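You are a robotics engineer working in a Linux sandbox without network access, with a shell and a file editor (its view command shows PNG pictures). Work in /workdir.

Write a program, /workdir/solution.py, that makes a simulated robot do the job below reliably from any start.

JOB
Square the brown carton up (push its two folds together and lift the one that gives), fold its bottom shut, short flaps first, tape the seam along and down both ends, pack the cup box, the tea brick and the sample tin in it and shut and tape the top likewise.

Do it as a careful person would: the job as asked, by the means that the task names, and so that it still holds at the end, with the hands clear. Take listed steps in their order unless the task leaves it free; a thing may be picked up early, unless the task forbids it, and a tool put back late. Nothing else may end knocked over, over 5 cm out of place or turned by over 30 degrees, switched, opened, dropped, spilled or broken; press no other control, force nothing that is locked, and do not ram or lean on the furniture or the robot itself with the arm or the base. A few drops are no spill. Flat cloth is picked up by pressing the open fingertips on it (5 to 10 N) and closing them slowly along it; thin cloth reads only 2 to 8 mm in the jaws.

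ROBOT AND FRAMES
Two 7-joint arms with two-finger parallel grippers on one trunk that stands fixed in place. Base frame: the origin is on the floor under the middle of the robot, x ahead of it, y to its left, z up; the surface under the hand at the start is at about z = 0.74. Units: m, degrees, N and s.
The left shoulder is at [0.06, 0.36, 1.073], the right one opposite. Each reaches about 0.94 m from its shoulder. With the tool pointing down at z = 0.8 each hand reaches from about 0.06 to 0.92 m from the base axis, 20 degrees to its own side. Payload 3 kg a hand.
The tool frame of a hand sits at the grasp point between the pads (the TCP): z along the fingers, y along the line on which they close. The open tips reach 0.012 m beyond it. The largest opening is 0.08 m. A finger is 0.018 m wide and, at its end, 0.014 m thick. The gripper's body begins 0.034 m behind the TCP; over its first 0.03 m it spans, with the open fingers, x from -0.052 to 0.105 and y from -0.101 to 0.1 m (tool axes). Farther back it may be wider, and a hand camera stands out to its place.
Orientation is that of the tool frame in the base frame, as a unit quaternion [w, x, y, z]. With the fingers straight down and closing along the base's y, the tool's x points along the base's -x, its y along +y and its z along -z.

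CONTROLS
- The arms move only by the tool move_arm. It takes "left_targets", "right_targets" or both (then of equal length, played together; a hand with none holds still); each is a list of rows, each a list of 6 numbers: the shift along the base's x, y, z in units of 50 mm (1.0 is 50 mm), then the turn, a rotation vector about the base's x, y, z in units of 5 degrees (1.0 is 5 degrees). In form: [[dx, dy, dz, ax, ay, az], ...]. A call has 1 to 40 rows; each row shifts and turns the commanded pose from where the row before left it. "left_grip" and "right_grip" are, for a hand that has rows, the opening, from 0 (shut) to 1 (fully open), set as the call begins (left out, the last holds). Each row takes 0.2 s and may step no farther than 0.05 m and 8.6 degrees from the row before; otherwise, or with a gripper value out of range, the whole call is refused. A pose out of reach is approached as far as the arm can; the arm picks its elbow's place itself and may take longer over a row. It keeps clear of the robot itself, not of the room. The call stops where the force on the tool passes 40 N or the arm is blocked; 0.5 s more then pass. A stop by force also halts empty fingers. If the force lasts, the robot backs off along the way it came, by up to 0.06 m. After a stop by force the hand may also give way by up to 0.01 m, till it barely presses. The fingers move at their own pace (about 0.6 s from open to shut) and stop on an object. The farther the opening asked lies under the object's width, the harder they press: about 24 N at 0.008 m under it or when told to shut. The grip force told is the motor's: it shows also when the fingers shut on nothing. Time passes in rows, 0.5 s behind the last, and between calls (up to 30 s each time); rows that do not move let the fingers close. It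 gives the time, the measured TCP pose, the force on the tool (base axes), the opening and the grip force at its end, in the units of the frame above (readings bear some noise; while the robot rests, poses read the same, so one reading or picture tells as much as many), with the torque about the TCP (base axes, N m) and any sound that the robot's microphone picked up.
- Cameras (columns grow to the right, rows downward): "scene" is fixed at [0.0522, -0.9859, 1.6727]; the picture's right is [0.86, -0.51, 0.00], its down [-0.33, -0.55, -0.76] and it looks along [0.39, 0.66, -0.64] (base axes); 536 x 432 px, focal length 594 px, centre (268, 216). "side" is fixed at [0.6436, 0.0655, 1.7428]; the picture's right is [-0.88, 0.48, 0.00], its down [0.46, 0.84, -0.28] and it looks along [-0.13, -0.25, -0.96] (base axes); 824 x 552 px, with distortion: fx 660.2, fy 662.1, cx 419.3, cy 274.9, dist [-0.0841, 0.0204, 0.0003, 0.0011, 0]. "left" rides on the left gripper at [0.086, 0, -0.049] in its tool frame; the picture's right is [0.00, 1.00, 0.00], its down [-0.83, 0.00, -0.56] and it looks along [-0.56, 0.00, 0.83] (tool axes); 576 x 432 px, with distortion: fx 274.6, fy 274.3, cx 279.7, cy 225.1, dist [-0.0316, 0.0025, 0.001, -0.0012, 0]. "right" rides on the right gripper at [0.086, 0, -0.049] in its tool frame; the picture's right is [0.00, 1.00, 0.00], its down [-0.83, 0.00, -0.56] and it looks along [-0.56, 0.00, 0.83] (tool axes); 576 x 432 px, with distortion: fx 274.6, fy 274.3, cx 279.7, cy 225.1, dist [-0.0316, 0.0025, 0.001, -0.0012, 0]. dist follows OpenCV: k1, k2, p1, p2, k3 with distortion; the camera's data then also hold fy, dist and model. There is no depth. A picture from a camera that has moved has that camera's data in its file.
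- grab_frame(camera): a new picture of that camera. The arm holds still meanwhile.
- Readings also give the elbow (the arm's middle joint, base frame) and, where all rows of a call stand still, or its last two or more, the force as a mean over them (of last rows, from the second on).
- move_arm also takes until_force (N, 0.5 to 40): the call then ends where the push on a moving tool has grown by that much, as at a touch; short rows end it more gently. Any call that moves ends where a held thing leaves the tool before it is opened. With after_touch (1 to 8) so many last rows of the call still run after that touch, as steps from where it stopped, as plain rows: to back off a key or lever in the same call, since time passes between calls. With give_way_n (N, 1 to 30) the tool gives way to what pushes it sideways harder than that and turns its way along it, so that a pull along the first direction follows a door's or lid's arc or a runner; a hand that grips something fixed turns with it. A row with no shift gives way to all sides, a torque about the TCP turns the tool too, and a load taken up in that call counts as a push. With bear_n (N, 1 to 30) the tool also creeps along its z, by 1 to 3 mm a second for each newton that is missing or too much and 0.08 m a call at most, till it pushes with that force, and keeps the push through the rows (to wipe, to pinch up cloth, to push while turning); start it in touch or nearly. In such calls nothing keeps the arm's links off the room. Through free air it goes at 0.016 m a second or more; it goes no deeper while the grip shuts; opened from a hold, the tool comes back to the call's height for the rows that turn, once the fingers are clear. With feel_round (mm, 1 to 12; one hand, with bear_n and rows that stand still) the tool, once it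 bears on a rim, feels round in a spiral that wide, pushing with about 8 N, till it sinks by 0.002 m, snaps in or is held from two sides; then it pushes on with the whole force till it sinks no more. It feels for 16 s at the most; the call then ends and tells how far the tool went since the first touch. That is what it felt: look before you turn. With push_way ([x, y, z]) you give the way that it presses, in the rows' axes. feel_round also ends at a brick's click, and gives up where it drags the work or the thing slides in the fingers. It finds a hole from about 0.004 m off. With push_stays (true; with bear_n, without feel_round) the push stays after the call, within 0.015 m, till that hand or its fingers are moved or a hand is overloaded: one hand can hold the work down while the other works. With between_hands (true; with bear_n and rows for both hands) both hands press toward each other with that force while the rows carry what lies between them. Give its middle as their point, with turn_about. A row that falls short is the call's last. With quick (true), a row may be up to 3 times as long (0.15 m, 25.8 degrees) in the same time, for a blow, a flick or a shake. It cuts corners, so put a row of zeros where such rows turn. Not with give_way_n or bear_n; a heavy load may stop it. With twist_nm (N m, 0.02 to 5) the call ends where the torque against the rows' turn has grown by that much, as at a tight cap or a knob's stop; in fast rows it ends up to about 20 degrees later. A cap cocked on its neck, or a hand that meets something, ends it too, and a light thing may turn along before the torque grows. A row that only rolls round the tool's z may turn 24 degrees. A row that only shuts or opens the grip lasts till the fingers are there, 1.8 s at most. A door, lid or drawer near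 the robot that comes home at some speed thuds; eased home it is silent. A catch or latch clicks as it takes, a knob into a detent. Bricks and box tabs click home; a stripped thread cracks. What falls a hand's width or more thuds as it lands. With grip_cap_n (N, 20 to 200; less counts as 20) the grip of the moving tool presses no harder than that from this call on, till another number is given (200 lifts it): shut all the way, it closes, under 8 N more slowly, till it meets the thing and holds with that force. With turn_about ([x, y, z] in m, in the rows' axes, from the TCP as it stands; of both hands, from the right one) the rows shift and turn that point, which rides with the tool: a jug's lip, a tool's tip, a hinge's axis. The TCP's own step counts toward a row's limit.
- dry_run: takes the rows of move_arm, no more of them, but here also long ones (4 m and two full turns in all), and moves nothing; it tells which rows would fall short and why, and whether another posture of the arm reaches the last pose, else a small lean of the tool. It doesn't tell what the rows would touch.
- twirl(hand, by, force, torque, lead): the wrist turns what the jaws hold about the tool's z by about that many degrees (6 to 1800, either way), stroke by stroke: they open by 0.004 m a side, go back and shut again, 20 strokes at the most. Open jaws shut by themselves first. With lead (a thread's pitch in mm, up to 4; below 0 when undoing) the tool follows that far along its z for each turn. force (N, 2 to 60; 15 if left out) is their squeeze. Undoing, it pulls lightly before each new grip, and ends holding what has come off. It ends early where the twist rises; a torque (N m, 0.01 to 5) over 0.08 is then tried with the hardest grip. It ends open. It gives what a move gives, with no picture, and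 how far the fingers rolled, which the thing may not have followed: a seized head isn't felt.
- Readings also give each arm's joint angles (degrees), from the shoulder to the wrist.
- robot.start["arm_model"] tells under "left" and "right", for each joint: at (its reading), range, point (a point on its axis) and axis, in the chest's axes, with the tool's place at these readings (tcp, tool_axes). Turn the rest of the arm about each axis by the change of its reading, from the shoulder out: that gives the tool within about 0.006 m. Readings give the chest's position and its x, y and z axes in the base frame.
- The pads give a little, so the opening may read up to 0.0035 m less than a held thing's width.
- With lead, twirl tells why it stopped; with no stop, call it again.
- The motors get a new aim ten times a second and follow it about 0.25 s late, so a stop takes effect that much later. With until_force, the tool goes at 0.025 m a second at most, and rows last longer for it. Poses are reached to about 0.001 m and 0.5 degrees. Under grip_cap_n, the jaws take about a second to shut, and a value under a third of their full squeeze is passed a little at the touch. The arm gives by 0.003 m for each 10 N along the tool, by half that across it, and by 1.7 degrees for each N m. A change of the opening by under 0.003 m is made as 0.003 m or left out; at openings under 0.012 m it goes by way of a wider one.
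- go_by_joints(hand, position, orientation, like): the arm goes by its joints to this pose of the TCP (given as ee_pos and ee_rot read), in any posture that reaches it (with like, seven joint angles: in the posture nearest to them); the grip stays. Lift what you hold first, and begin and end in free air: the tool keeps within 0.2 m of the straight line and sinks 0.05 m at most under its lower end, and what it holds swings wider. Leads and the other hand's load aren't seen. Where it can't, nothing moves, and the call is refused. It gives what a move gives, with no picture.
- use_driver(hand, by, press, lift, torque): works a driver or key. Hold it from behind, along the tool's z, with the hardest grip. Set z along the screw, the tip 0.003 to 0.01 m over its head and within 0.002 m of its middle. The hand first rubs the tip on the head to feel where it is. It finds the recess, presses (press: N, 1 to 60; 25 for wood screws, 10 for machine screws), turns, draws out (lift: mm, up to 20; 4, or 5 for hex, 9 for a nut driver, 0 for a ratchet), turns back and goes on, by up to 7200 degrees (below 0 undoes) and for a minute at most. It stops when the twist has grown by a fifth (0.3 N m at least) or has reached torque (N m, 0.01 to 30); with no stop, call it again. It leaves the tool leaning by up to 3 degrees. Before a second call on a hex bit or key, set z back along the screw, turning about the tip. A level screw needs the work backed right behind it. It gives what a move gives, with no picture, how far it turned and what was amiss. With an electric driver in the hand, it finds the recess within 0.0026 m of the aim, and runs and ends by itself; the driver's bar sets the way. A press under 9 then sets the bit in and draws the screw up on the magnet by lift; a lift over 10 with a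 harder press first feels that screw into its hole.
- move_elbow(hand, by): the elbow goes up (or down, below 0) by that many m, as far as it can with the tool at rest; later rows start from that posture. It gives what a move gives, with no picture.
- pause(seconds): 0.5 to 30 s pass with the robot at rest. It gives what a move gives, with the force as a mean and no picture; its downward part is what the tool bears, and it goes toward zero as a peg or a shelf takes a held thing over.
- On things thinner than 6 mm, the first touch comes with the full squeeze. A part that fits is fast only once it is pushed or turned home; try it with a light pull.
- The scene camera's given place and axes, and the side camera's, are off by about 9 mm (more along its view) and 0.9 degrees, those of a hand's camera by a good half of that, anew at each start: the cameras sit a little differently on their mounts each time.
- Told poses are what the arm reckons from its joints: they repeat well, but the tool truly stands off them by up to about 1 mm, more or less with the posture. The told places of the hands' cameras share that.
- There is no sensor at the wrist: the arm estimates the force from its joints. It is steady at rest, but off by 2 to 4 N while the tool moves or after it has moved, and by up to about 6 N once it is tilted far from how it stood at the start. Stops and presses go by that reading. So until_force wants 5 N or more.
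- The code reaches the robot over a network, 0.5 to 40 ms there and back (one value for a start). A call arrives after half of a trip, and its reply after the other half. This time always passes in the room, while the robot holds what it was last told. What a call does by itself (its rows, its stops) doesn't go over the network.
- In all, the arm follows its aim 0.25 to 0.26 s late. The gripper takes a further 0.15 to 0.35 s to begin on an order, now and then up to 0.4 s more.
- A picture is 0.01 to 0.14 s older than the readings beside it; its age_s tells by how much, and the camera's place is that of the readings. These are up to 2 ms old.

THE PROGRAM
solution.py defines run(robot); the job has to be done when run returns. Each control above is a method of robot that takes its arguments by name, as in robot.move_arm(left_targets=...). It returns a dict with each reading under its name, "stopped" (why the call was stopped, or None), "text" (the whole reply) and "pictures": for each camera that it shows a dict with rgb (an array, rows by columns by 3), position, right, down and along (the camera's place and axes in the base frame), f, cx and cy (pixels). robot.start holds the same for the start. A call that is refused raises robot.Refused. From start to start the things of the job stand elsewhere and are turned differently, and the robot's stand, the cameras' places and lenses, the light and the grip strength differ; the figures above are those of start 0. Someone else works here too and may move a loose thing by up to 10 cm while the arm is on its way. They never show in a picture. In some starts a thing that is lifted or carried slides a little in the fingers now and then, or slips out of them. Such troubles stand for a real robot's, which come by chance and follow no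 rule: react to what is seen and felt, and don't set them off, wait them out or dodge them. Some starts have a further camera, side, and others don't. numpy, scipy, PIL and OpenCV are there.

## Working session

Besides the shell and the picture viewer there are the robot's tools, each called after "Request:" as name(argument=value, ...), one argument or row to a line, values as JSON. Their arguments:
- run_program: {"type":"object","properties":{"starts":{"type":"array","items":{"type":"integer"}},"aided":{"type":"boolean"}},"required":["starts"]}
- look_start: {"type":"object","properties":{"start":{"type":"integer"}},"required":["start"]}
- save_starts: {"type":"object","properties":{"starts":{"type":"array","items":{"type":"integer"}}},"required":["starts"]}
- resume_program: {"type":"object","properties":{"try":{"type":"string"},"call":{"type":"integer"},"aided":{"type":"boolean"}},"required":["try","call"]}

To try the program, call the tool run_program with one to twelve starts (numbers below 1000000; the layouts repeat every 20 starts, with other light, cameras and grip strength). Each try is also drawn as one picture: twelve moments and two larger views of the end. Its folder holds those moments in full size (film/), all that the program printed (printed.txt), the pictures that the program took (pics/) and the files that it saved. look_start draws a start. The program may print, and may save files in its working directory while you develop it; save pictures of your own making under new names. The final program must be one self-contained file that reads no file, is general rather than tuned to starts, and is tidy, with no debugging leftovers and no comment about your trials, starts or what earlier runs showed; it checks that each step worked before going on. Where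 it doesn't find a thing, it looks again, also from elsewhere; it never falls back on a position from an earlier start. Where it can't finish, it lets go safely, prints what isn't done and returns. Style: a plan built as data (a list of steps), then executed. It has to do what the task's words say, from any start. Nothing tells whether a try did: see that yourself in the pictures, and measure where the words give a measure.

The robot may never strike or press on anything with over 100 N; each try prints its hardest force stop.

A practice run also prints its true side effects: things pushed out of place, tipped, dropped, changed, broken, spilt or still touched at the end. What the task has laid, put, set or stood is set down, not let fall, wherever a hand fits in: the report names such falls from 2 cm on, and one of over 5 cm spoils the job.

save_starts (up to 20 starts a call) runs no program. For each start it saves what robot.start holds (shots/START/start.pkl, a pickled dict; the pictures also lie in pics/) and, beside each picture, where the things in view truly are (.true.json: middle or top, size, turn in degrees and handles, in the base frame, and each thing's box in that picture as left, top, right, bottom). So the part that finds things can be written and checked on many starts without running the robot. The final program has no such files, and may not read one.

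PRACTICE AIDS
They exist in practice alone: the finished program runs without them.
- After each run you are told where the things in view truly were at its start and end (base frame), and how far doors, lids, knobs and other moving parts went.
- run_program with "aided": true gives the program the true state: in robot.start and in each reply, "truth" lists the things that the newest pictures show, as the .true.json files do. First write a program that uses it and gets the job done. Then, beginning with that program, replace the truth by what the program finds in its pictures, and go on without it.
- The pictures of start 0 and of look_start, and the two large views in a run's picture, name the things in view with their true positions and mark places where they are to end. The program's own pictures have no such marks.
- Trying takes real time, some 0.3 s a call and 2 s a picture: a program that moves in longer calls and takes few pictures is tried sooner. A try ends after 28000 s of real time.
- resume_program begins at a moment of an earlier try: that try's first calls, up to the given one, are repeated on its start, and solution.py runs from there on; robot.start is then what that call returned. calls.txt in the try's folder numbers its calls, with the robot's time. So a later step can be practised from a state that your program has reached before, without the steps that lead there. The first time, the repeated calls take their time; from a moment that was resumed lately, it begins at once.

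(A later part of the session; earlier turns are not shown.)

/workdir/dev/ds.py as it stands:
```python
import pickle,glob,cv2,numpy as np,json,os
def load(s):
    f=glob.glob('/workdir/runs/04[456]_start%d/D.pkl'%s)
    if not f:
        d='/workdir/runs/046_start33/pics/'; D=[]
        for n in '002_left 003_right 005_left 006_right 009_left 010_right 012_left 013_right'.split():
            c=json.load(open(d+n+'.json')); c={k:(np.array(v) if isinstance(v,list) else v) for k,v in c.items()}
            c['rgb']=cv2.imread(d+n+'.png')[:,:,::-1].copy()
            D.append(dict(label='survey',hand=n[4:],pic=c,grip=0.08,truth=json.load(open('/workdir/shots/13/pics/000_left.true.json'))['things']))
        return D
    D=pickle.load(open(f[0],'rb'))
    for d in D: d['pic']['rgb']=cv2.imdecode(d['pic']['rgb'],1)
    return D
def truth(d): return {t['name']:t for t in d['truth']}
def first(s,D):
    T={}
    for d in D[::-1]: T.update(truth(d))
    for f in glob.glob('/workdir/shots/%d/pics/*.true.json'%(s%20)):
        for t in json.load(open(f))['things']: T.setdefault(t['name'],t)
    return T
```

```bash
cd /workdir; cat dev/prim.py; cat dev/tp.py; cat dev/vis.py; ls runs | tail -5; ls runs/043*; head -5 runs/043*/calls.txt | cut -c1-200
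```

```text
def short_flaps(b,zp):
    c,u=boxpose(b); C=A(c[0],c[1],zp)
    if u[1]>0: u=-u
    def pose(sg,a,h,de):
        n=u*sg; R=frame(-(n*cos(de)+Z*sin(de)),x=n)
        return C+n*(0.102-a)+Z*h,R
    def both(*w,**kw): return b.move(left=[pose(-1,*k) for k in w],right=[pose(1,*k) for k in w],**kw)
    both((-0.04,0.13,35),lg=0.4,rg=0.4); both((-0.03,0.055,35))
    both((-0.01,0.055,35),(0.005,0.052,35),(0.018,0.042,35),(0.022,0.03,35),step=0.008); b.show('s1')
    both((0.02,0.018,40),step=0.008); b.show('s2')
    both((0.016,0.006,48),(0.009,-0.004,61),step=0.004); b.show('s3')
    b.wait(12); both((0.01,0.04,50)); b.show('s4'); both((-0.03,0.15,60))
def yaw(b,c2,deg):
    c,u=boxpose(b)
    if u[1]>0: u=-u
    w=np.cross(Z,u); R=frame(-Z,x=u); p=c-w*0.072; p[2]=0.975
    b.go('left',A(0.45,0.3,1.1),frame(-Z,x=Y))
    b.go('right',p+Z*0.08,R,g=0.4); b.go('right',p); b.go('right',g=0); b.wait(0.5)
    yaw=deg-np.degrees(np.arctan2(u[1],u[0])); c2=A(*c2,c[2])
    way=[(c+(c2-c)*t+Rz(yaw*t)@(p-c)+Z*0.002,Rz(yaw*t)@R) for t in np.linspace(0,1,13)]
    b.move(right=way)
    b.by('right',-Z*0.002); b.go('right',g=0.4); b.wait(0.5); b.by('right',Z*0.06); b.go('right',A(0.5,-0.2,1.1),frame(-Z,x=-Y))
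def long_flaps(b,zp):
    c,u=boxpose(b)
    if u[0]<0: u=-u
    w=np.cross(Z,u); C=A(c[0],c[1],zp)
    def pose(sg,a,h,de):
        n=w*sg; R=frame(-(n*cos(de)+Z*sin(de)),x=n)
        return C+n*(0.072-a)+Z*h,R
    def both(a,h,de,**kw): return b.move(left=[pose(1,a,h,de)],right=[pose(-1,a,h,de)],**kw)
    both(-0.05,0.12,45,lg=0.4,rg=0.4); both(-0.03,0.05,45); b.snap('side')
    for f in (12,20,30,45,60,75,85,90):
        r=0.045; off=0.017
        if both(r*sin(f)-off*cos(f),r*cos(f)+off*sin(f),45,step=0.008)['stopped']: break
        b.show('%d'%f)
    b.wait(10); b.snap('side','a0'); b.snap('scene','a1')
    both(0.02,0.07,45,step=0.01); b.show('off')
    b.move(left=[(A(0.47,0.22,1.1),DOWN)],right=[(A(0.47,-0.3,1.1),DOWN)]); b.snap('side','a2')
GRIP=A(-0.187,0.034,0)
def gun(o,psi,yaw=0):
    R=Rz(yaw)@rot(Y,psi)@rot(X,90)
    return o+R@GRIP,R@DOWN
def take_gun(b):
    b.go('right',A(0.45,-0.33,1.0),DOWN); b.snap('right'); b.snap('side')
    g=b.truth['red tape gun']; Rg=Rz(g['yaw']); O=A(*g['centre'])-Rg@A(-0.1415,0.0505,0)
    p=O+Rg@GRIP
    b.go('right',p+Z*0.1,Rg@DOWN,g=0.6); b.go('right',p)
    b.go('right',g=0.0,grip_cap_n=200); b.wait(1)
    b.go('right',p+Z*0.06,step=0.02); b.go('right',p+Z*0.3)
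def roll(b,c,w,half,H0,H1,con,s,lam=42,a0=12,dx=0):
    """quarter turn about w (points left); s=+1: top goes away from the robot"""
    f=np.cross(w,Z); a0=a0 if s>0 else a0-90
    d=Z*cos(a0)-f*sin(a0)
    def pose(sg,gap,a=0,lift=0,ah=None):
        n=w*sg; R=frame(-(n*sin(lam)+d*cos(lam)),x=n); Q=rot(w,s*a)
        C=A(c[0],c[1],T+H1*sin(a)+H0*cos(a)+lift)+f*dx*a/90
        return C+Q@(n*(half+0.014+gap)+f*con[0]+Z*con[1]),rot(w,s*(a if ah is None else ah))@R
    def both(*w_,**kw): return b.move(left=[pose(1,*k) for k in w_],right=[pose(-1,*k) for k in w_],**kw)
    for h,sg in(('left',1),('right',-1)): b.jgo(h,*pose(sg,0.07,0,0.17))
    b.show('up',q=True)
    both((0.03,0,0.05),(0.02,0),lg=0.5,rg=0.5); b.show('pre',q=True)
    both((-0.004,0),step=0.005); b.show('clamp')
    both(*[(-0.004,a,0.012) for a in range(0,91,6)]); b.show('rolled',q=True)
    both((-0.004,90,-0.001),step=0.004); b.show('down')
    both((0.02,90),step=0.01); both((0.04,90,0.14)); b.show('free')
def splay(b,c,w,zp):
    C=A(c[0],c[1],zp)
    def pose(sg,a,h,de=65):
        n=w*sg; return C+n*(0.072+a)+Z*h,frame(-(n*cos(de)+Z*sin(de)),x=n)
    def both(*k,**kw): return b.move(left=[pose(1,*j) for j in k],right=[pose(-1,*j) for j in k],**kw)
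    for h,sg in(('left',1),('right',-1)): b.jgo(h,*pose(sg,0.03,0.18))
    both((-0.026,0.11),lg=0.4,rg=0.4); both((-0.026,0.053),step=0.02); b.show('in')
    both((0.02,0.053),step=0.01); b.show('o1')
    both((0.04,0.042),(0.05,0.025),step=0.01); b.show('o2')
    both((0.05,0.008),step=0.01); b.show('o3'); b.wait(6)
    both((0.05,0.09),(0.08,0.18)); b.show('off')
def pick(b,name,turn,grip=0.005):
    t=b.truth[name]; c=A(*t['centre']); c[2]=t['foot_top_z'][1]+grip
    yw=(t['yaw']-turn+90)%180-90+turn if name!='sample tin' else turn
    R=Rz(yw)@DOWN
    b.jgo('left',c+Z*0.2,R); b.go('left',c+Z*0.03,g=1); b.go('left',c,step=0.015); b.go('left',g=0); b.wait(0.5)
    b.by('left',Z*0.03,step=0.01); b.by('left',Z*0.18); print(name,b.last['left_grip_width'],b.F('left'),tr(b,name))
    return b.last['left_grip_width']
def tr(b,name):
    t=b.truth[name]; return t['centre'],t['yaw'],t['tilt']
def top_short(b,c,u,zp):
    C=A(c[0],c[1],zp)
    def pose(sg,a,h,de):
        n=u*sg; R=frame(-(n*cos(de)+Z*sin(de)),x=n)
        return C+n*(0.102-a)+Z*h,R
    def both(*w,**kw): return b.move(left=[pose(1,*k) for k in w],right=[pose(-1,*k) for k in w],**kw)
    d=78
    b.jgo('left',*pose(1,-0.03,0.17,d)); b.jgo('right',*pose(-1,-0.03,0.17,d)); b.show('up',q=True)
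    both((-0.028,0.11,d),lg=0.4,rg=0.4); both((-0.028,0.056,d)); b.show('s0',q=True)
    both((0.0,0.056,d),(0.018,0.052,d),(0.03,0.038,d),step=0.008); b.show('s1')
    both((0.034,0.016,d),step=0.008); b.show('s2')
    both((0.03,0.0,d),step=0.006); b.show('s2')
    both((0.026,-0.011,d),step=0.004); b.show('s3',q=True); b.snap('scene','t0')
    both((0.024,-0.014,d),step=0.004); b.show('s3')
    b.wait(12); both((0.025,0.04,d)); b.show('s4'); both((-0.01,0.17,d))
def top_long(b,c,w,zp):
    C=A(c[0],c[1],zp)
    def pose(sg,a,h,de):
        n=w*sg; R=frame(-(n*cos(de)+Z*sin(de)),x=n)
        return C+n*(0.072-a)+Z*h,R
    def both(a,h,de,**kw): return b.move(left=[pose(1,a,h,de)],right=[pose(-1,a,h,de)],**kw)
    b.go('right',A(0.4,-0.25,1.1)); b.jgo('left',*pose(1,-0.12,0.2,30)); b.jgo('right',*pose(-1,-0.12,0.2,30))
    both(-0.1,0.1,25,lg=0.4,rg=0.4); both(-0.095,0.012,25); b.snap('side'); b.show('pre',q=True)
    for f,de in ((-60,25),(-45,25),(-30,28),(-15,35),(0,40),(15,45),(30,45),(45,45),(60,45),(75,45),(85,45),(90,45)):
        r=0.045-0.003*max(f,0)/90; off=0.017
        if both(r*sin(f)-off*cos(f),r*cos(f)+off*sin(f),de,step=0.008)['stopped']: break
        b.show('%d'%f)
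    b.wait(10)
    both(0.02,0.07,45,step=0.01); b.show('off'); both(-0.05,0.2,45)
def twist(b,c,yw0,c1,yw1,zc,lam=22):
    def pose(sg,gap,t=0,lift=0):
        yw=yw0+(yw1-yw0)*t; n=A(-sin(yw),cos(yw),0)*sg; C=A(*(c[:2]+(c1[:2]-c[:2])*t),zc+lift)
        return C+n*(0.0735+0.013+gap),frame(-(n*sin(lam)+Z*cos(lam)),x=n)
    def both(*w_,**kw): return b.move(left=[pose(1,*k) for k in w_],right=[pose(-1,*k) for k in w_],**kw)
    for h,sg in(('left',1),('right',-1)): b.jgo(h,*pose(sg,0.05,0,0.17))
    both((0.025,0,0.06),(0.02,0),lg=0.7,rg=0.7); both((-0.004,0),step=0.005); b.show('clamp')
    both(*[(-0.004,t,0.004) for t in np.linspace(0,1,8)],(-0.004,1,0)); b.show('turned',q=True)
    both((0.02,1),step=0.01); both((0.04,1,0.17)); b.show('free')
def tape(b,c,u,top):
    yw=np.degrees(np.arctan2(u[1],u[0])); w=np.cross(Z,u); P=lambda a,h: A(c[0],c[1],top)+u*a+Z*h
    b.jgo('left',P(-0.07,0.17),frame(-Z,x=-u)); b.go('left',P(-0.07,0.065),g=0.8); b.go('left',P(-0.07,0.045),step=0.01); b.go('left',P(-0.07,0.009),step=0.006,g=0.55); b.snap('side'); b.show('held')
    b.go('right',*gun(P(0.1,0.2)-w*0.2,40,yw)); b.show('g0',q=True)
    b.go('right',*gun(P(0.14,0.1),105,yw)); b.go('right',*gun(P(0.13,-0.05),105,yw)); b.show('g',q=True)
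    b.go('right',*gun(P(0.114,-0.05),105,yw),step=0.003); b.show('press'); b.snap('side','a0')
    for a,h,psi in ((0.112,-0.05,105),(0.112,0.0,105),(0.110,0.007,103),(0.102,0.010,100),(0.08,0.010,90),(0.06,0.010,90)):
        b.go('right',*gun(P(a,h),psi,yw),step=0.005); b.show('%.3f %.3f'%(a,h),hands=['right'])
    b.move(left=[(P(-0.07,0.08),None),(P(0,0.2)+w*0.18,frame(-Z,x=w))]); b.show('left gone')
    b.go('right',*gun(P(0.02,0.010),60,yw),step=0.005); b.go('right',*gun(P(-0.06,0.010),40,yw),step=0.005); b.show('x',q=True)
    b.move(left=[(P(0.09,0.15)+w*0.1,frame(-Z-u*0.2,x=u)),(P(0.07,0.05),None)]); b.go('left',P(0.07,0.010),step=0.01); b.show('held2',q=True)
    for a,h,psi in ((-0.10,0.010,22),(-0.107,0.008,22),(-0.112,0.001,22),(-0.112,-0.075,22)):
        o=b.go('right',*gun(P(a,h),psi,yw),step=0.005); b.show('%.3f %.3f'%(a,h),hands=['right'],q=True); print(o.get('heard'))
    b.snap('scene','a1')
    for psi in range(25,56,3):
        o=b.go('right',*gun(P(-0.112,-0.075),psi,yw),step=0.005,ang=3); print(psi,o.get('heard'),b.F('right'))
        if 'snap' in (o.get('heard') or ''): break
    o=b.go('right',*gun(P(-0.14,-0.075),psi,yw),step=0.01); print(o.get('heard'))
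    b.go('right',*gun(P(-0.14,0.05),psi,yw)); b.go('right',*gun(P(-0.05,0.15)-w*0.2,psi,yw)); b.go('left',P(0.07,0.17)); b.snap('side','a2'); b.snap('scene','a3'); b.show('done')
def gun(o,psi,yaw=0,be=15):
    R=Rz(yaw)@rot(Y,psi)@rot(X,90)
    return o+R@GRIP,R@rot(Y,be)@DOWN
def take_gun(b):
    b.jgo('right',A(0.45,-0.33,1.05),DOWN); b.snap('right'); b.snap('side')
    g=b.truth['red tape gun']; Rg=Rz(g['yaw']); O=A(*g['centre'])-Rg@A(-0.1415,0.0505,0)
    p=O+Rg@GRIP; R=Rg@rot(Y,15)@DOWN
    b.go('right',p+Z*0.1,R,g=0.6); b.go('right',p); b.show('at',hands=['right'])
    b.go('right',g=0.0,grip_cap_n=200); b.wait(1)
    b.go('right',p+Z*0.06,step=0.02); b.go('right',p+Z*0.3); print('took',b.truth['red tape gun'],b.last['right_grip_width'],b.pos('right')-p)
class Tp:
    def __init__(s,b,top):
        c,u=boxpose(b)
        if u[0]<0: u=-u
        s.b=b; s.c=c; s.u=u; s.w=np.cross(Z,u); s.yw=np.degrees(np.arctan2(u[1],u[0])); s.top=top; s.F0=b.F('right'); print('box',c,s.yw)
    def P(s,a,h,l=0): return A(s.c[0],s.c[1],s.top)+s.u*a+Z*h+s.w*l
    def hold(s,a,l,h,phi,lam):
        n=-s.u*cos(phi)+s.w*sin(phi); return s.P(a,h,l),frame(-(n*sin(lam)+Z*cos(lam)),x=n)
    def roller(s,cmd=False):
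        p,R=s.b.cmd['right'] if cmd else (s.b.pos('right'),s.b.R('right'))
        Rg=R@(rot(Y,15)@DOWN).T; o=p-Rg@GRIP-s.P(0,0)
        return o@s.u,o[2],np.degrees(np.arctan2(-Rg[2,0],Rg[:,0]@s.u)),o@s.w
    def sh(s,t):
        b=s.b; F=b.F('right')-s.F0; cc=[A(*k['centre'])-s.c for k in b.last.get('truth') or [] if k['name']=='brown carton']
        gg=[A(*k['centre']) for k in b.last.get('truth') or [] if k['name']=='red tape gun']
        sl=((b.R('right')@(rot(Y,15)@DOWN).T).T@(gg[0]-b.pos('right'))-A(0.0455,0.0165,0))*1000 if gg else A(99,99,99)
        if not isinstance(t,str): t=' '.join('%.3f'%v for v in t[:2])
        print(t,'sl',sl.round().astype(int),'| %.4f %.4f %.1f'%s.roller()[:3],'Fu %.1f Fz %.1f'%(F@s.u,F[2]),'L%d'%b.F('left')[2],'du %.3f'%(cc[0]@s.u if cc else 9),b.last['right_grip_width'],b.last.get('heard') or '')
    def g(s,*w,**kw):
        kw.setdefault('step',0.006)
        o=s.b.move(right=[gun(s.P(a,h),psi,s.yw) for a,h,psi in w],**kw); s.sh(w[-1]); return o
    def bear(s,n,way,rows=8):
        s.b.move(right=[(None,None)]*rows,bear_n=n,push_way=list(way)); s.sh('bear')
    def slide(s,da,dh,psi,n,way,**kw):
        a,h,_,_=s.roller(True); return s.g((a+da,h+dh,psi),bear_n=n,push_way=list(way),**kw)
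    def look(s,n):
        b=s.b
        b.go('left',s.P(0.1,0.2,0.1)); b.jgo('left',*cam_pose(s.P(0.22,0.2,0.05),s.P(0.1,-0.03),-Z)); b.snap('left',n+'0')
        b.jgo('right',A(0.5,-0.45,1.15),DOWN); b.snap('scene',n+'1')
import sys,time,os; sys.path.insert(0,'/workdir/dev')
for _f in sorted(os.listdir('/workdir/src')):
    if _f.endswith('.py'): exec(compile(open('/workdir/src/'+_f).read(),_f,'exec'))
from ds import *
np.set_printoptions(precision=1,suppress=True,linewidth=200)
CAL=pickle.load(open('/workdir/tmp/cal2.pkl','rb')) if os.path.exists('/workdir/tmp/cal2.pkl') else {}
def views(s):
    D=load(s)
    for d in D: d['v']=View(d['pic'],d['grip'])
    for h in HANDS:
        if (s,h) not in CAL:
            V=[d['v'] for d in D if d['hand']==h and d['label']=='survey']
            CAL[s,h]=(mounting_error(V),table_grey(V)); pickle.dump(CAL,open('/workdir/tmp/cal2.pkl','wb'))
    for d in D: d['v'].develop(*CAL[s,d['hand']])
    return D
def grid(ims,n,f='/workdir/tmp/t.png'):
    ims=list(ims)
    while len(ims)%n: ims.append(ims[0]*0)
    cv2.imwrite(f,np.vstack([np.hstack(ims[i:i+n]) for i in range(0,len(ims),n)])[:,:,::-1])
def classes(v):
    col=dict(table=(128,128,128),card=(190,140,70),tape=(255,120,0),red=(255,0,0),blue=(0,0,255),green=(0,200,0),cream=(255,255,150))
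    im=sum(v.colour(k)[...,None]*np.array(c) for k,c in col.items())
    im[v.clear==0]=(60,0,60)
    return np.clip(im,0,255).astype(np.uint8)
def draw(v,things,col=(0,255,255)):
    im=v.rgb.copy()
    for t in things:
        if t is None: continue
        P=t.parts(); w,n=outline(v,P)
        for p in v.project(w@np.vstack(P)): cv2.circle(im,tuple(np.round(p*8).astype(int)),8,col,-1,shift=3)
    return im
def tpose(T,n):
    t=T[n]; c=vec(*t['centre']); y=t['yaw']
    if n=='brown carton': c=c+heading(y)*0.07
    if n=='red tape gun': c=c-turn(Z,y)@vec(-0.1415,0.0505,0)
    return c,y
def err(th,T,n):
    if th is None: return np.full(4,99.)
    c,y=tpose(T,n); d=turn(Z,-y)@(th.place-c)
    return np.r_[d[:2]*1000,0 if n=='sample tin' else wrap(th.yaw-y,th.period),th.quality*100]
046_start35
046_start36
046_start37
046_start38
046_start39
a2.png
c0.png
c1.png
calls.txt
film
film.png
pics
printed.txt
solution.py
1 3.4 s move_arm
2 3.4 s grab_frame
3 4.6 s move_arm
4 5.7 s move_arm
5 7.3 s move_arm
```

```bash
cd /workdir; python3 -c "
import pickle
D=pickle.load(open('runs/046_start39/D.pkl','rb'))
for t in D[1]['truth']: print(t)
"; cat dev/base.py | head -60; cat tile.py; cat tmp/last.sh; cat runs/043*/printed.txt | tail -5
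```

```text
{'name': 'brown carton', 'centre': [0.523, -0.062, 0.742], 'size': [0.2, 0.111, 0.004], 'yaw': -117.0, 'tilt': 0, 'foot_top_z': [0.74, 0.743]}
{'name': 'cup box', 'centre': [0.414, 0.185, 0.762], 'size': [0.1, 0.054, 0.044], 'yaw': 170.0, 'tilt': 0, 'foot_top_z': [0.74, 0.784]}
{'name': 'brown carton inside', 'top': [0.478, -0.039, 0.813], 'size': [0.188, 0.128], 'yaw': -117.0}
{'name': 'tea brick', 'centre': [0.332, 0.087, 0.753], 'size': [0.09, 0.052, 0.026], 'yaw': -7.0, 'tilt': 0, 'foot_top_z': [0.74, 0.766]}
{'name': 'sample tin', 'centre': [0.326, -0.005, 0.762], 'size': [0.055, 0.055, 0.044], 'yaw': -34.0, 'tilt': 0, 'foot_top_z': [0.74, 0.784]}
{'name': 'red tape gun', 'centre': [0.458, -0.409, 0.769], 'size': [0.307, 0.125, 0.058], 'yaw': -5.0, 'tilt': 0, 'foot_top_z': [0.74, 0.798], 'handles': [[0.363, -0.419, 0.769]]}
{'name': 'celadon cup', 'centre': [0.395, 0.42, 0.755], 'size': [0.051, 0.051, 0.029], 'yaw': 90.0, 'tilt': 0, 'foot_top_z': [0.74, 0.769]}
{'name': 'small caddy', 'centre': [0.473, 0.365, 0.765], 'size': [0.055, 0.055, 0.05], 'yaw': 90.0, 'tilt': 0, 'foot_top_z': [0.74, 0.79]}
{'name': 'caddy stopper', 'centre': [0.473, 0.44, 0.751], 'size': [0.041, 0.041, 0.022], 'yaw': 90.0, 'tilt': 0, 'foot_top_z': [0.74, 0.762]}
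{'name': 'celadon cup', 'centre': [0.395, 0.5, 0.755], 'size': [0.051, 0.051, 0.029], 'yaw': 90.0, 'tilt': 0, 'foot_top_z': [0.74, 0.769]}
{'name': 'celadon cup', 'centre': [0.32, 0.46, 0.755], 'size': [0.051, 0.051, 0.029], 'yaw': 90.0, 'tilt': 0, 'foot_top_z': [0.74, 0.769]}
{'name': 'clay lid rest', 'centre': [0.32, 0.375, 0.753], 'size': [0.034, 0.034, 0.026], 'yaw': 90.0, 'tilt': 0, 'foot_top_z': [0.74, 0.766]}
import numpy as np, cv2, json, time, os
from scipy.spatial.transform import Rotation as Rot
np.set_printoptions(precision=4, suppress=True, linewidth=200)
A=lambda *a: np.array(a,float)
X,Y,Z=np.eye(3); T=0.74
sin=lambda d: np.sin(np.radians(d)); cos=lambda d: np.cos(np.radians(d))
def unit(v):
    v=np.asarray(v,float); return v/np.linalg.norm(v)
def q2R(q): return Rot.from_quat([q[1],q[2],q[3],q[0]]).as_matrix()
def R2q(R):
    q=Rot.from_matrix(R).as_quat(); return [float(q[3]),float(q[0]),float(q[1]),float(q[2])]
def rot(axis,deg): return Rot.from_rotvec(unit(axis)*np.radians(deg)).as_matrix()
def Rz(d): return rot([0,0,1],d)
DOWN=np.diag([-1.,1,-1])
HANDS=('left','right')
def frame(z,x=None,y=None):
    z=unit(z)
    if x is not None:
        x=unit(np.asarray(x,float)-z*np.dot(x,z)); y=np.cross(z,x)
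    else:
        y=unit(np.asarray(y,float)-z*np.dot(y,z)); x=np.cross(y,z)
    return np.column_stack([x,y,z])
class Bot:
    def __init__(s,robot):
        s.r=robot; s.last=robot.start; s.n=0; s.truth={}; s.upd(robot.start); s.cmd={}; s.sync()
    def sync(s,hands=HANDS):
        for h in hands: s.cmd[h]=(s.pos(h),s.R(h))
    def upd(s,o):
        s.last=o
        if o.get('heard') and o['heard'] not in('rip','snap'): print('  heard',o['heard'])
        for t in o.get('truth') or []:
            s.truth[t['name']]=t
        return o
    def pos(s,h): return np.array(s.last[h+'_ee_pos'],float)
    def R(s,h): return q2R(s.last[h+'_ee_rot'])
    def F(s,h): return np.array(s.last[h+'_wrist_force'],float)
    def q(s,h): return np.array(s.last[h+'_joint angles'],float)
    def move(s,left=None,right=None,lg=None,rg=None,step=0.04,ang=7.,**kw):
        ways={h:list(w) for h,w in (('left',left),('right',right)) if w is not None}
        rows={h:[] for h in ways}
        for k in range(max(len(w) for w in ways.values())):
            seg={}
            for h,w in ways.items():
                p,R=s.cmd[h]; p2,R2=w[min(k,len(w)-1)]
                p2=p if p2 is None else np.asarray(p2,float); R2=R if R2 is None else R2
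                seg[h]=(p2-p,np.degrees(Rot.from_matrix(R2@R.T).as_rotvec())); s.cmd[h]=(p2,R2)
            n=max(1,int(np.ceil(max(max(np.linalg.norm(d)/step,np.linalg.norm(w)/ang) for d,w in seg.values())-1e-6)))
            for h,(d,w) in seg.items(): rows[h]+=[list(map(float,np.r_[d/n/0.05,w/n/5]))]*n
        n=len(next(iter(rows.values())))
        for i in range(0,n,40):
            a={h+'_targets':v[i:i+40] for h,v in rows.items()}
            if lg is not None: a['left_grip']=lg
            if rg is not None: a['right_grip']=rg
            o=s.upd(s.r.move_arm(**a,**kw))
            if o['stopped']:
                if 'as was asked' not in o['stopped']: print('  STOP',o['stopped'][:140])
                s.sync(ways); break
        if 'bear_n' in kw or 'give_way_n' in kw: s.sync(ways)
        for h in ways:
            e=np.linalg.norm(s.pos(h)-s.cmd[h][0]); a=np.degrees(Rot.from_matrix(s.R(h)@s.cmd[h][1].T).magnitude())
import sys,cv2,numpy as np,os,glob
# tile.py run cols scale names...
d=sys.argv[1]
if not os.path.isdir(d): d=sorted(glob.glob('/workdir/runs/'+('*' if d=='-' else d+'*')))[-1]
cols=int(sys.argv[2]); sc=float(sys.argv[3]); ims=[]
names=[]
for n in sys.argv[4:]:
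    names+=sorted(glob.glob(f'{d}/{n}.png'))
for n in names:
    im=cv2.imread(n); im=cv2.resize(im,(int(576*sc),int(432*sc)),interpolation=cv2.INTER_CUBIC if sc>1 else cv2.INTER_AREA)
    if os.environ.get("FLIP"): im=im[::-1,::-1].copy()
    cv2.putText(im,os.path.basename(n)[:-4],(3,16),0,0.55,(0,255,255),2); ims.append(im)
while len(ims)%cols: ims.append(ims[0]*0)
cv2.imwrite('/workdir/tmp/t.png',np.vstack([np.hstack(ims[i:i+cols]) for i in range(0,len(ims),cols)])); print(d,len(names))
cd /workdir; d=$(ls -d runs/* | tail -1); echo $d; tail -1 $d/calls.txt
-0.115 -0.097 sl [-8  1  0] | -0.1152 -0.0942 49.1 Fu -14.3 Fz 4.2 L15 du 0.003 0.0218 
-0.118 -0.097 sl [-7  0  1] | -0.1200 -0.0936 54.5 Fu -18.2 Fz 9.1 L14 du 0.008 0.0218 
-0.150 -0.078 sl [-8  0  1] | -0.1457 -0.0775 53.9 Fu 0.7 Fz -1.5 L14 du 0.006 0.0218 
-0.150 0.050 sl [-8  1  1] | -0.1466 0.0512 44.1 Fu -1.0 Fz -2.5 L16 du 0.005 0.0218 snap
end l:[0.622 0.108 1.026] F[-1  1  2] r:[ 0.5  -0.45  1.15] F[-1  0 -4] bbf=90.3 fbf=90.3 ftf=1 lbf=90.5 rbf=90.8 rw=87.2 | c[0.501, -0.102, 0.866] y32.0 t90
```

```bash
cd /workdir; sed -n 60,140p dev/base.py; grep -n "def boxpose" -A12 dev/*.py | head -30; ls runs/043*/pics | head; cat dev/fake.py | head -70
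```

```text
            e=np.linalg.norm(s.pos(h)-s.cmd[h][0]); a=np.degrees(Rot.from_matrix(s.R(h)@s.cmd[h][1].T).magnitude())
            if e>0.008 or a>4:
                print('  OFF',h,'%.3f %.0f'%(e,a),np.round(s.q(h)))
                if np.linalg.norm(s.F(h))<12: s.sync([h])
        return o
    def go(s,h,p=None,R=None,g=None,**kw):
        return s.move(**{h:[(p,R)],h[0]+'g':g},**kw)
    def by(s,h,d,**kw): return s.go(h,s.cmd[h][0]+d,**kw)
    def jgo(s,h,p,R,like=None):
        if like is None: like=posture(s,h,p,R)
        o=s.upd(s.r.go_by_joints(hand=h,position=list(map(float,p)),orientation=R2q(R),like=list(map(float,like))))
        s.sync([h])
        if np.abs(s.q(h)-like).max()>10: print('  like',np.round(like),'got',np.round(s.q(h)))
        return o
    def wait(s,t): return s.upd(s.r.pause(seconds=t))
    def snap(s,cam,name=None):
        o=s.r.grab_frame(camera=cam)
        for t in o.get('truth') or []: s.truth[t['name']]=t
        pic=o['pictures'][cam]
        if name: cv2.imwrite(name+'.png',pic['rgb'][:,:,::-1])
        return pic
    def show(s,tag='',hands=HANDS,q=False):
        print(f"{tag}",*[f"{h[0]}:{np.round(s.pos(h),3)} F{np.round(s.F(h)).astype(int)}"+(f" q{np.round(s.q(h)).astype(int)}" if q else '') for h in hands],ang(s))
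CAMP=A(0.086,0,-0.049); CAMR=np.column_stack([A(0,1,0),A(-0.826,0,-0.5636),A(-0.5636,0,0.826)])
def cam_pose(c,target,down_hint):
    """tool pose that puts the hand camera at c looking at target"""
    al=unit(np.asarray(target)-c); dn=unit(np.asarray(down_hint,float)-al*np.dot(down_hint,al)); rt=np.cross(dn,al)
    R=np.column_stack([rt,dn,al])@CAMR.T
    R=Rot.from_matrix(R).as_matrix()
    return c-R@CAMP,R
def ang(b,o=None,gun=False):
    T={t['name']:t for t in (o or b.last).get('truth') or []}
    s=' '.join(''.join(w[0] for w in k.split()[2:])+'=%g'%t['now'] for k,t in sorted(T.items()) if 'now' in t and 'carton' in k and (abs(t['now'])>0.9) and 'back wall' not in k and 'left wall' not in k)
    c=T.get('brown carton')
    if c: s+=f" | c{c['centre']} y{c['yaw']} t{c['tilt']}"
    for k,t in T.items():
        if 'tape' in k and 'gun' not in k: s+=' | '+str({a:v for a,v in t.items() if a not in('box',)})
        if 'gun' in k and gun: s+=f" | g{t['centre']} y{t['yaw']} t{t['tilt']}"
    return s
def boxpose(b):
    g=lambda n:A(*b.truth['brown carton'+n]['centre'])
    b.snap('side'); b.snap('scene')
    if 'brown carton left wall' not in b.truth or 'brown carton right wall' not in b.truth:
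        t=b.truth['brown carton inside']; return A(*t['top'])-A(0.003,0,0),A(cos(t['yaw']),sin(t['yaw']),0)
    c=(g(' left wall')+g(' right wall'))/2; u=g(' right wall')-g(' left wall'); u[2]=0
    return c,unit(u)

class Arm:
    def __init__(s,m,chest):
        s.at=np.radians(m['at']); s.lim=np.radians(m['range']); s.pt=np.array(m['point'])+chest
        s.ax=np.array(m['axis']); s.ax/=np.linalg.norm(s.ax,axis=1)[:,None]
        s.tcp=np.array(m['tcp'])+chest; s.R0=Rot.from_matrix(np.array(m['tool_axes']).T).as_matrix()
        s.K=[np.array([[0,-a[2],a[1]],[a[2],0,-a[0]],[-a[1],a[0],0]]) for a in s.ax]
    def fk(s,q):
        R=np.eye(3); t=np.zeros(3); P=np.zeros((7,3)); W=np.zeros((7,3))
        for i in range(7):
            P[i]=R@s.pt[i]+t; W[i]=R@s.ax[i]; d=q[i]-s.at[i]; K=s.K[i]
            Ri=np.eye(3)+np.sin(d)*K+(1-np.cos(d))*K@K
            t=t+R@(s.pt[i]-Ri@s.pt[i]); R=R@Ri
        return R@s.tcp+t,R@s.R0,P,W
    def ik(s,p,R,q,it=60,centre=0.3):
        q=q.copy(); mid=s.lim.mean(1); half=(s.lim[:,1]-s.lim[:,0])/2
        for k in range(it):
            pp,RR,P,W=s.fk(q)
            e=np.r_[p-pp,0.3*Rot.from_matrix(R@RR.T).as_rotvec()]
            J=np.vstack([np.cross(W,pp-P).T,0.3*W.T])
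            Ji=J.T@np.linalg.inv(J@J.T+1e-4*np.eye(6)); x=(q-mid)/half
            n=(np.eye(7)-Ji@J)@(-centre*x**3*0.3) if k<it-8 else 0
            dq=Ji@e+n; m=np.abs(dq).max()
            if m>0.3: dq*=0.3/m
            q=np.clip(q+dq,s.lim[:,0],s.lim[:,1])
            if m<1e-4: break
        return q,np.linalg.norm(e)
    def margin(s,q): return np.degrees(np.minimum(q-s.lim[:,0],s.lim[:,1]-q))
def posture(b,h,p,R):
    arm=Arm(b.r.start['arm_model'][h],A(0,0,1.073)) if 'arm_model' in b.r.start else Arm(MODEL[h],A(0,0,1.073))
    best=None; sg=1 if h=='right' else -1; az=np.degrees(np.arctan2(sg*p[1]+0.36,p[0]-0.06))
    for q7 in(-150,-45,60):
        q,e=arm.ik(p,R,np.radians([az,10,0,115,0,55,q7]),it=40)
        sc=e*1000-min(arm.margin(q).min(),50)+0.1*abs(np.degrees(q[2]))+0.1*abs(np.degrees(q[4]))
        if best is None or sc<best[0]: best=(sc,q,e)
dev/base.py:99:def boxpose(b):
dev/base.py-100-    g=lambda n:A(*b.truth['brown carton'+n]['centre'])
dev/base.py-101-    b.snap('side'); b.snap('scene')
dev/base.py-102-    if 'brown carton left wall' not in b.truth or 'brown carton right wall' not in b.truth:
dev/base.py-103-        t=b.truth['brown carton inside']; return A(*t['top'])-A(0.003,0,0),A(cos(t['yaw']),sin(t['yaw']),0)
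dev/base.py-104-    c=(g(' left wall')+g(' right wall'))/2; u=g(' right wall')-g(' left wall'); u[2]=0
dev/base.py-105-    return c,unit(u)
dev/base.py-106-
dev/base.py-107-class Arm:
dev/base.py-108-    def __init__(s,m,chest):
dev/base.py-109-        s.at=np.radians(m['at']); s.lim=np.radians(m['range']); s.pt=np.array(m['point'])+chest
dev/base.py-110-        s.ax=np.array(m['axis']); s.ax/=np.linalg.norm(s.ax,axis=1)[:,None]
dev/base.py-111-        s.tcp=np.array(m['tcp'])+chest; s.R0=Rot.from_matrix(np.array(m['tool_axes']).T).as_matrix()
162_side.json
162_side.png
163_side.json
163_side.png
164_scene.json
164_scene.png
201_left.json
201_left.png
203_scene.json
203_scene.png
exec(open('/workdir/dev/vis.py').read())
import kin
ARM={h:kin.Arm(kin._s['arm_model'][h]) for h in HANDS}; T=TABLE; A=vec
exec(open('/workdir/dev/col.py').read())
class Fake:
    class Refused(Exception): pass
    def __init__(s,ik=True):
        s.q={h:np.radians([10,0,0,110,0,65,-80]) for h in HANDS}; s.p={h:ARM[h].fk(s.q[h])[:2] for h in HANDS}; s.g={h:0.08 for h in HANDS}; s.log=[]; s.ik=ik
        s.start=s.rep(); s.width=0.022
    def rep(s,stopped=None):
        o=dict(stopped=stopped)
        for h in HANDS:
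            x,y,z,w=Rotation.from_matrix(s.p[h][1]).as_quat()
            o.update({h+'_ee_pos':s.p[h][0],h+'_ee_rot':[w,x,y,z],h+'_wrist_force':[0,0,0],h+'_grip_width':s.g[h],h+'_joint angles':np.degrees(s.q[h])})
        return o
    def move_arm(s,**k):
        n=max(len(k.get(h+'_targets',[])) for h in HANDS)
        if 'until_force' in k: n=int(n*0.55)
        for h in HANDS:
            if h+'_grip' in k: s.g[h]=k[h+'_grip']*0.08 or s.width
        for i in range(n):
            e={h:0 for h in HANDS}
            for h in HANDS:
                if h+'_targets' in k:
                    r=np.array(k[h+'_targets'][i]); s.p[h]=(s.p[h][0]+r[:3]*0.05,Rotation.from_rotvec(np.radians(r[3:]*5)).as_matrix()@s.p[h][1])
                    if s.ik: s.q[h],e[h]=ARM[h].ik(*s.p[h],s.q[h],it=11)
            s.log.append((dict(s.p),dict(s.q),e,dict(s.g)))
        return s.rep('asked' if 'until_force' in k else None)
    def pause(s,seconds): return s.rep()
    def go_by_joints(s,hand,position,orientation,like):
        s.q[hand],_=ARM[hand].ik(*s.p[hand],np.radians(like),centre=0); return s.rep()
def see_carton(job,*v):
    stand_by(job); job.things['carton']=v[0].moved(job.carton.place,job.carton.yaw)
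def take_gun(job):
    job.gun_rest=job.things['tape gun']; p=hand_for_gun(job.gun_rest.place+Z*0.19,np.eye(3)); job.arms.go('right',*p,grip=0)
def take_good(job,name,depth):
    job.arms.go('left',job.carton.place+vec(0,0.27,0.1),leaning(Y,0),grip=0.054); job.things[name]=0
YAW={3:-90,4:0,5:-90,6:-90,7:0,8:0,9:30,10:30,11:0,12:0,13:0,14:0,15:0,16:0,17:0,18:0,19:0,20:30}
def sim(i,x,y,ik=True):
    f=Fake(ik); job=Job(Arms(f)); L=job.layout=Layout(); L.work=L.taping=vec(x,y,T)
    job.things['carton']=flat_carton().moved(vec(x,y-(0.09 if i==3 else 0)),YAW[i]); job.things['tape gun']=gun().moved(vec(0.72,-0.5),0)
    stand_by(job); f.log.clear(); f.width=0.003 if i==6 else 0.022
    PLAN[i].action(job,**PLAN[i].details); return f.log
```

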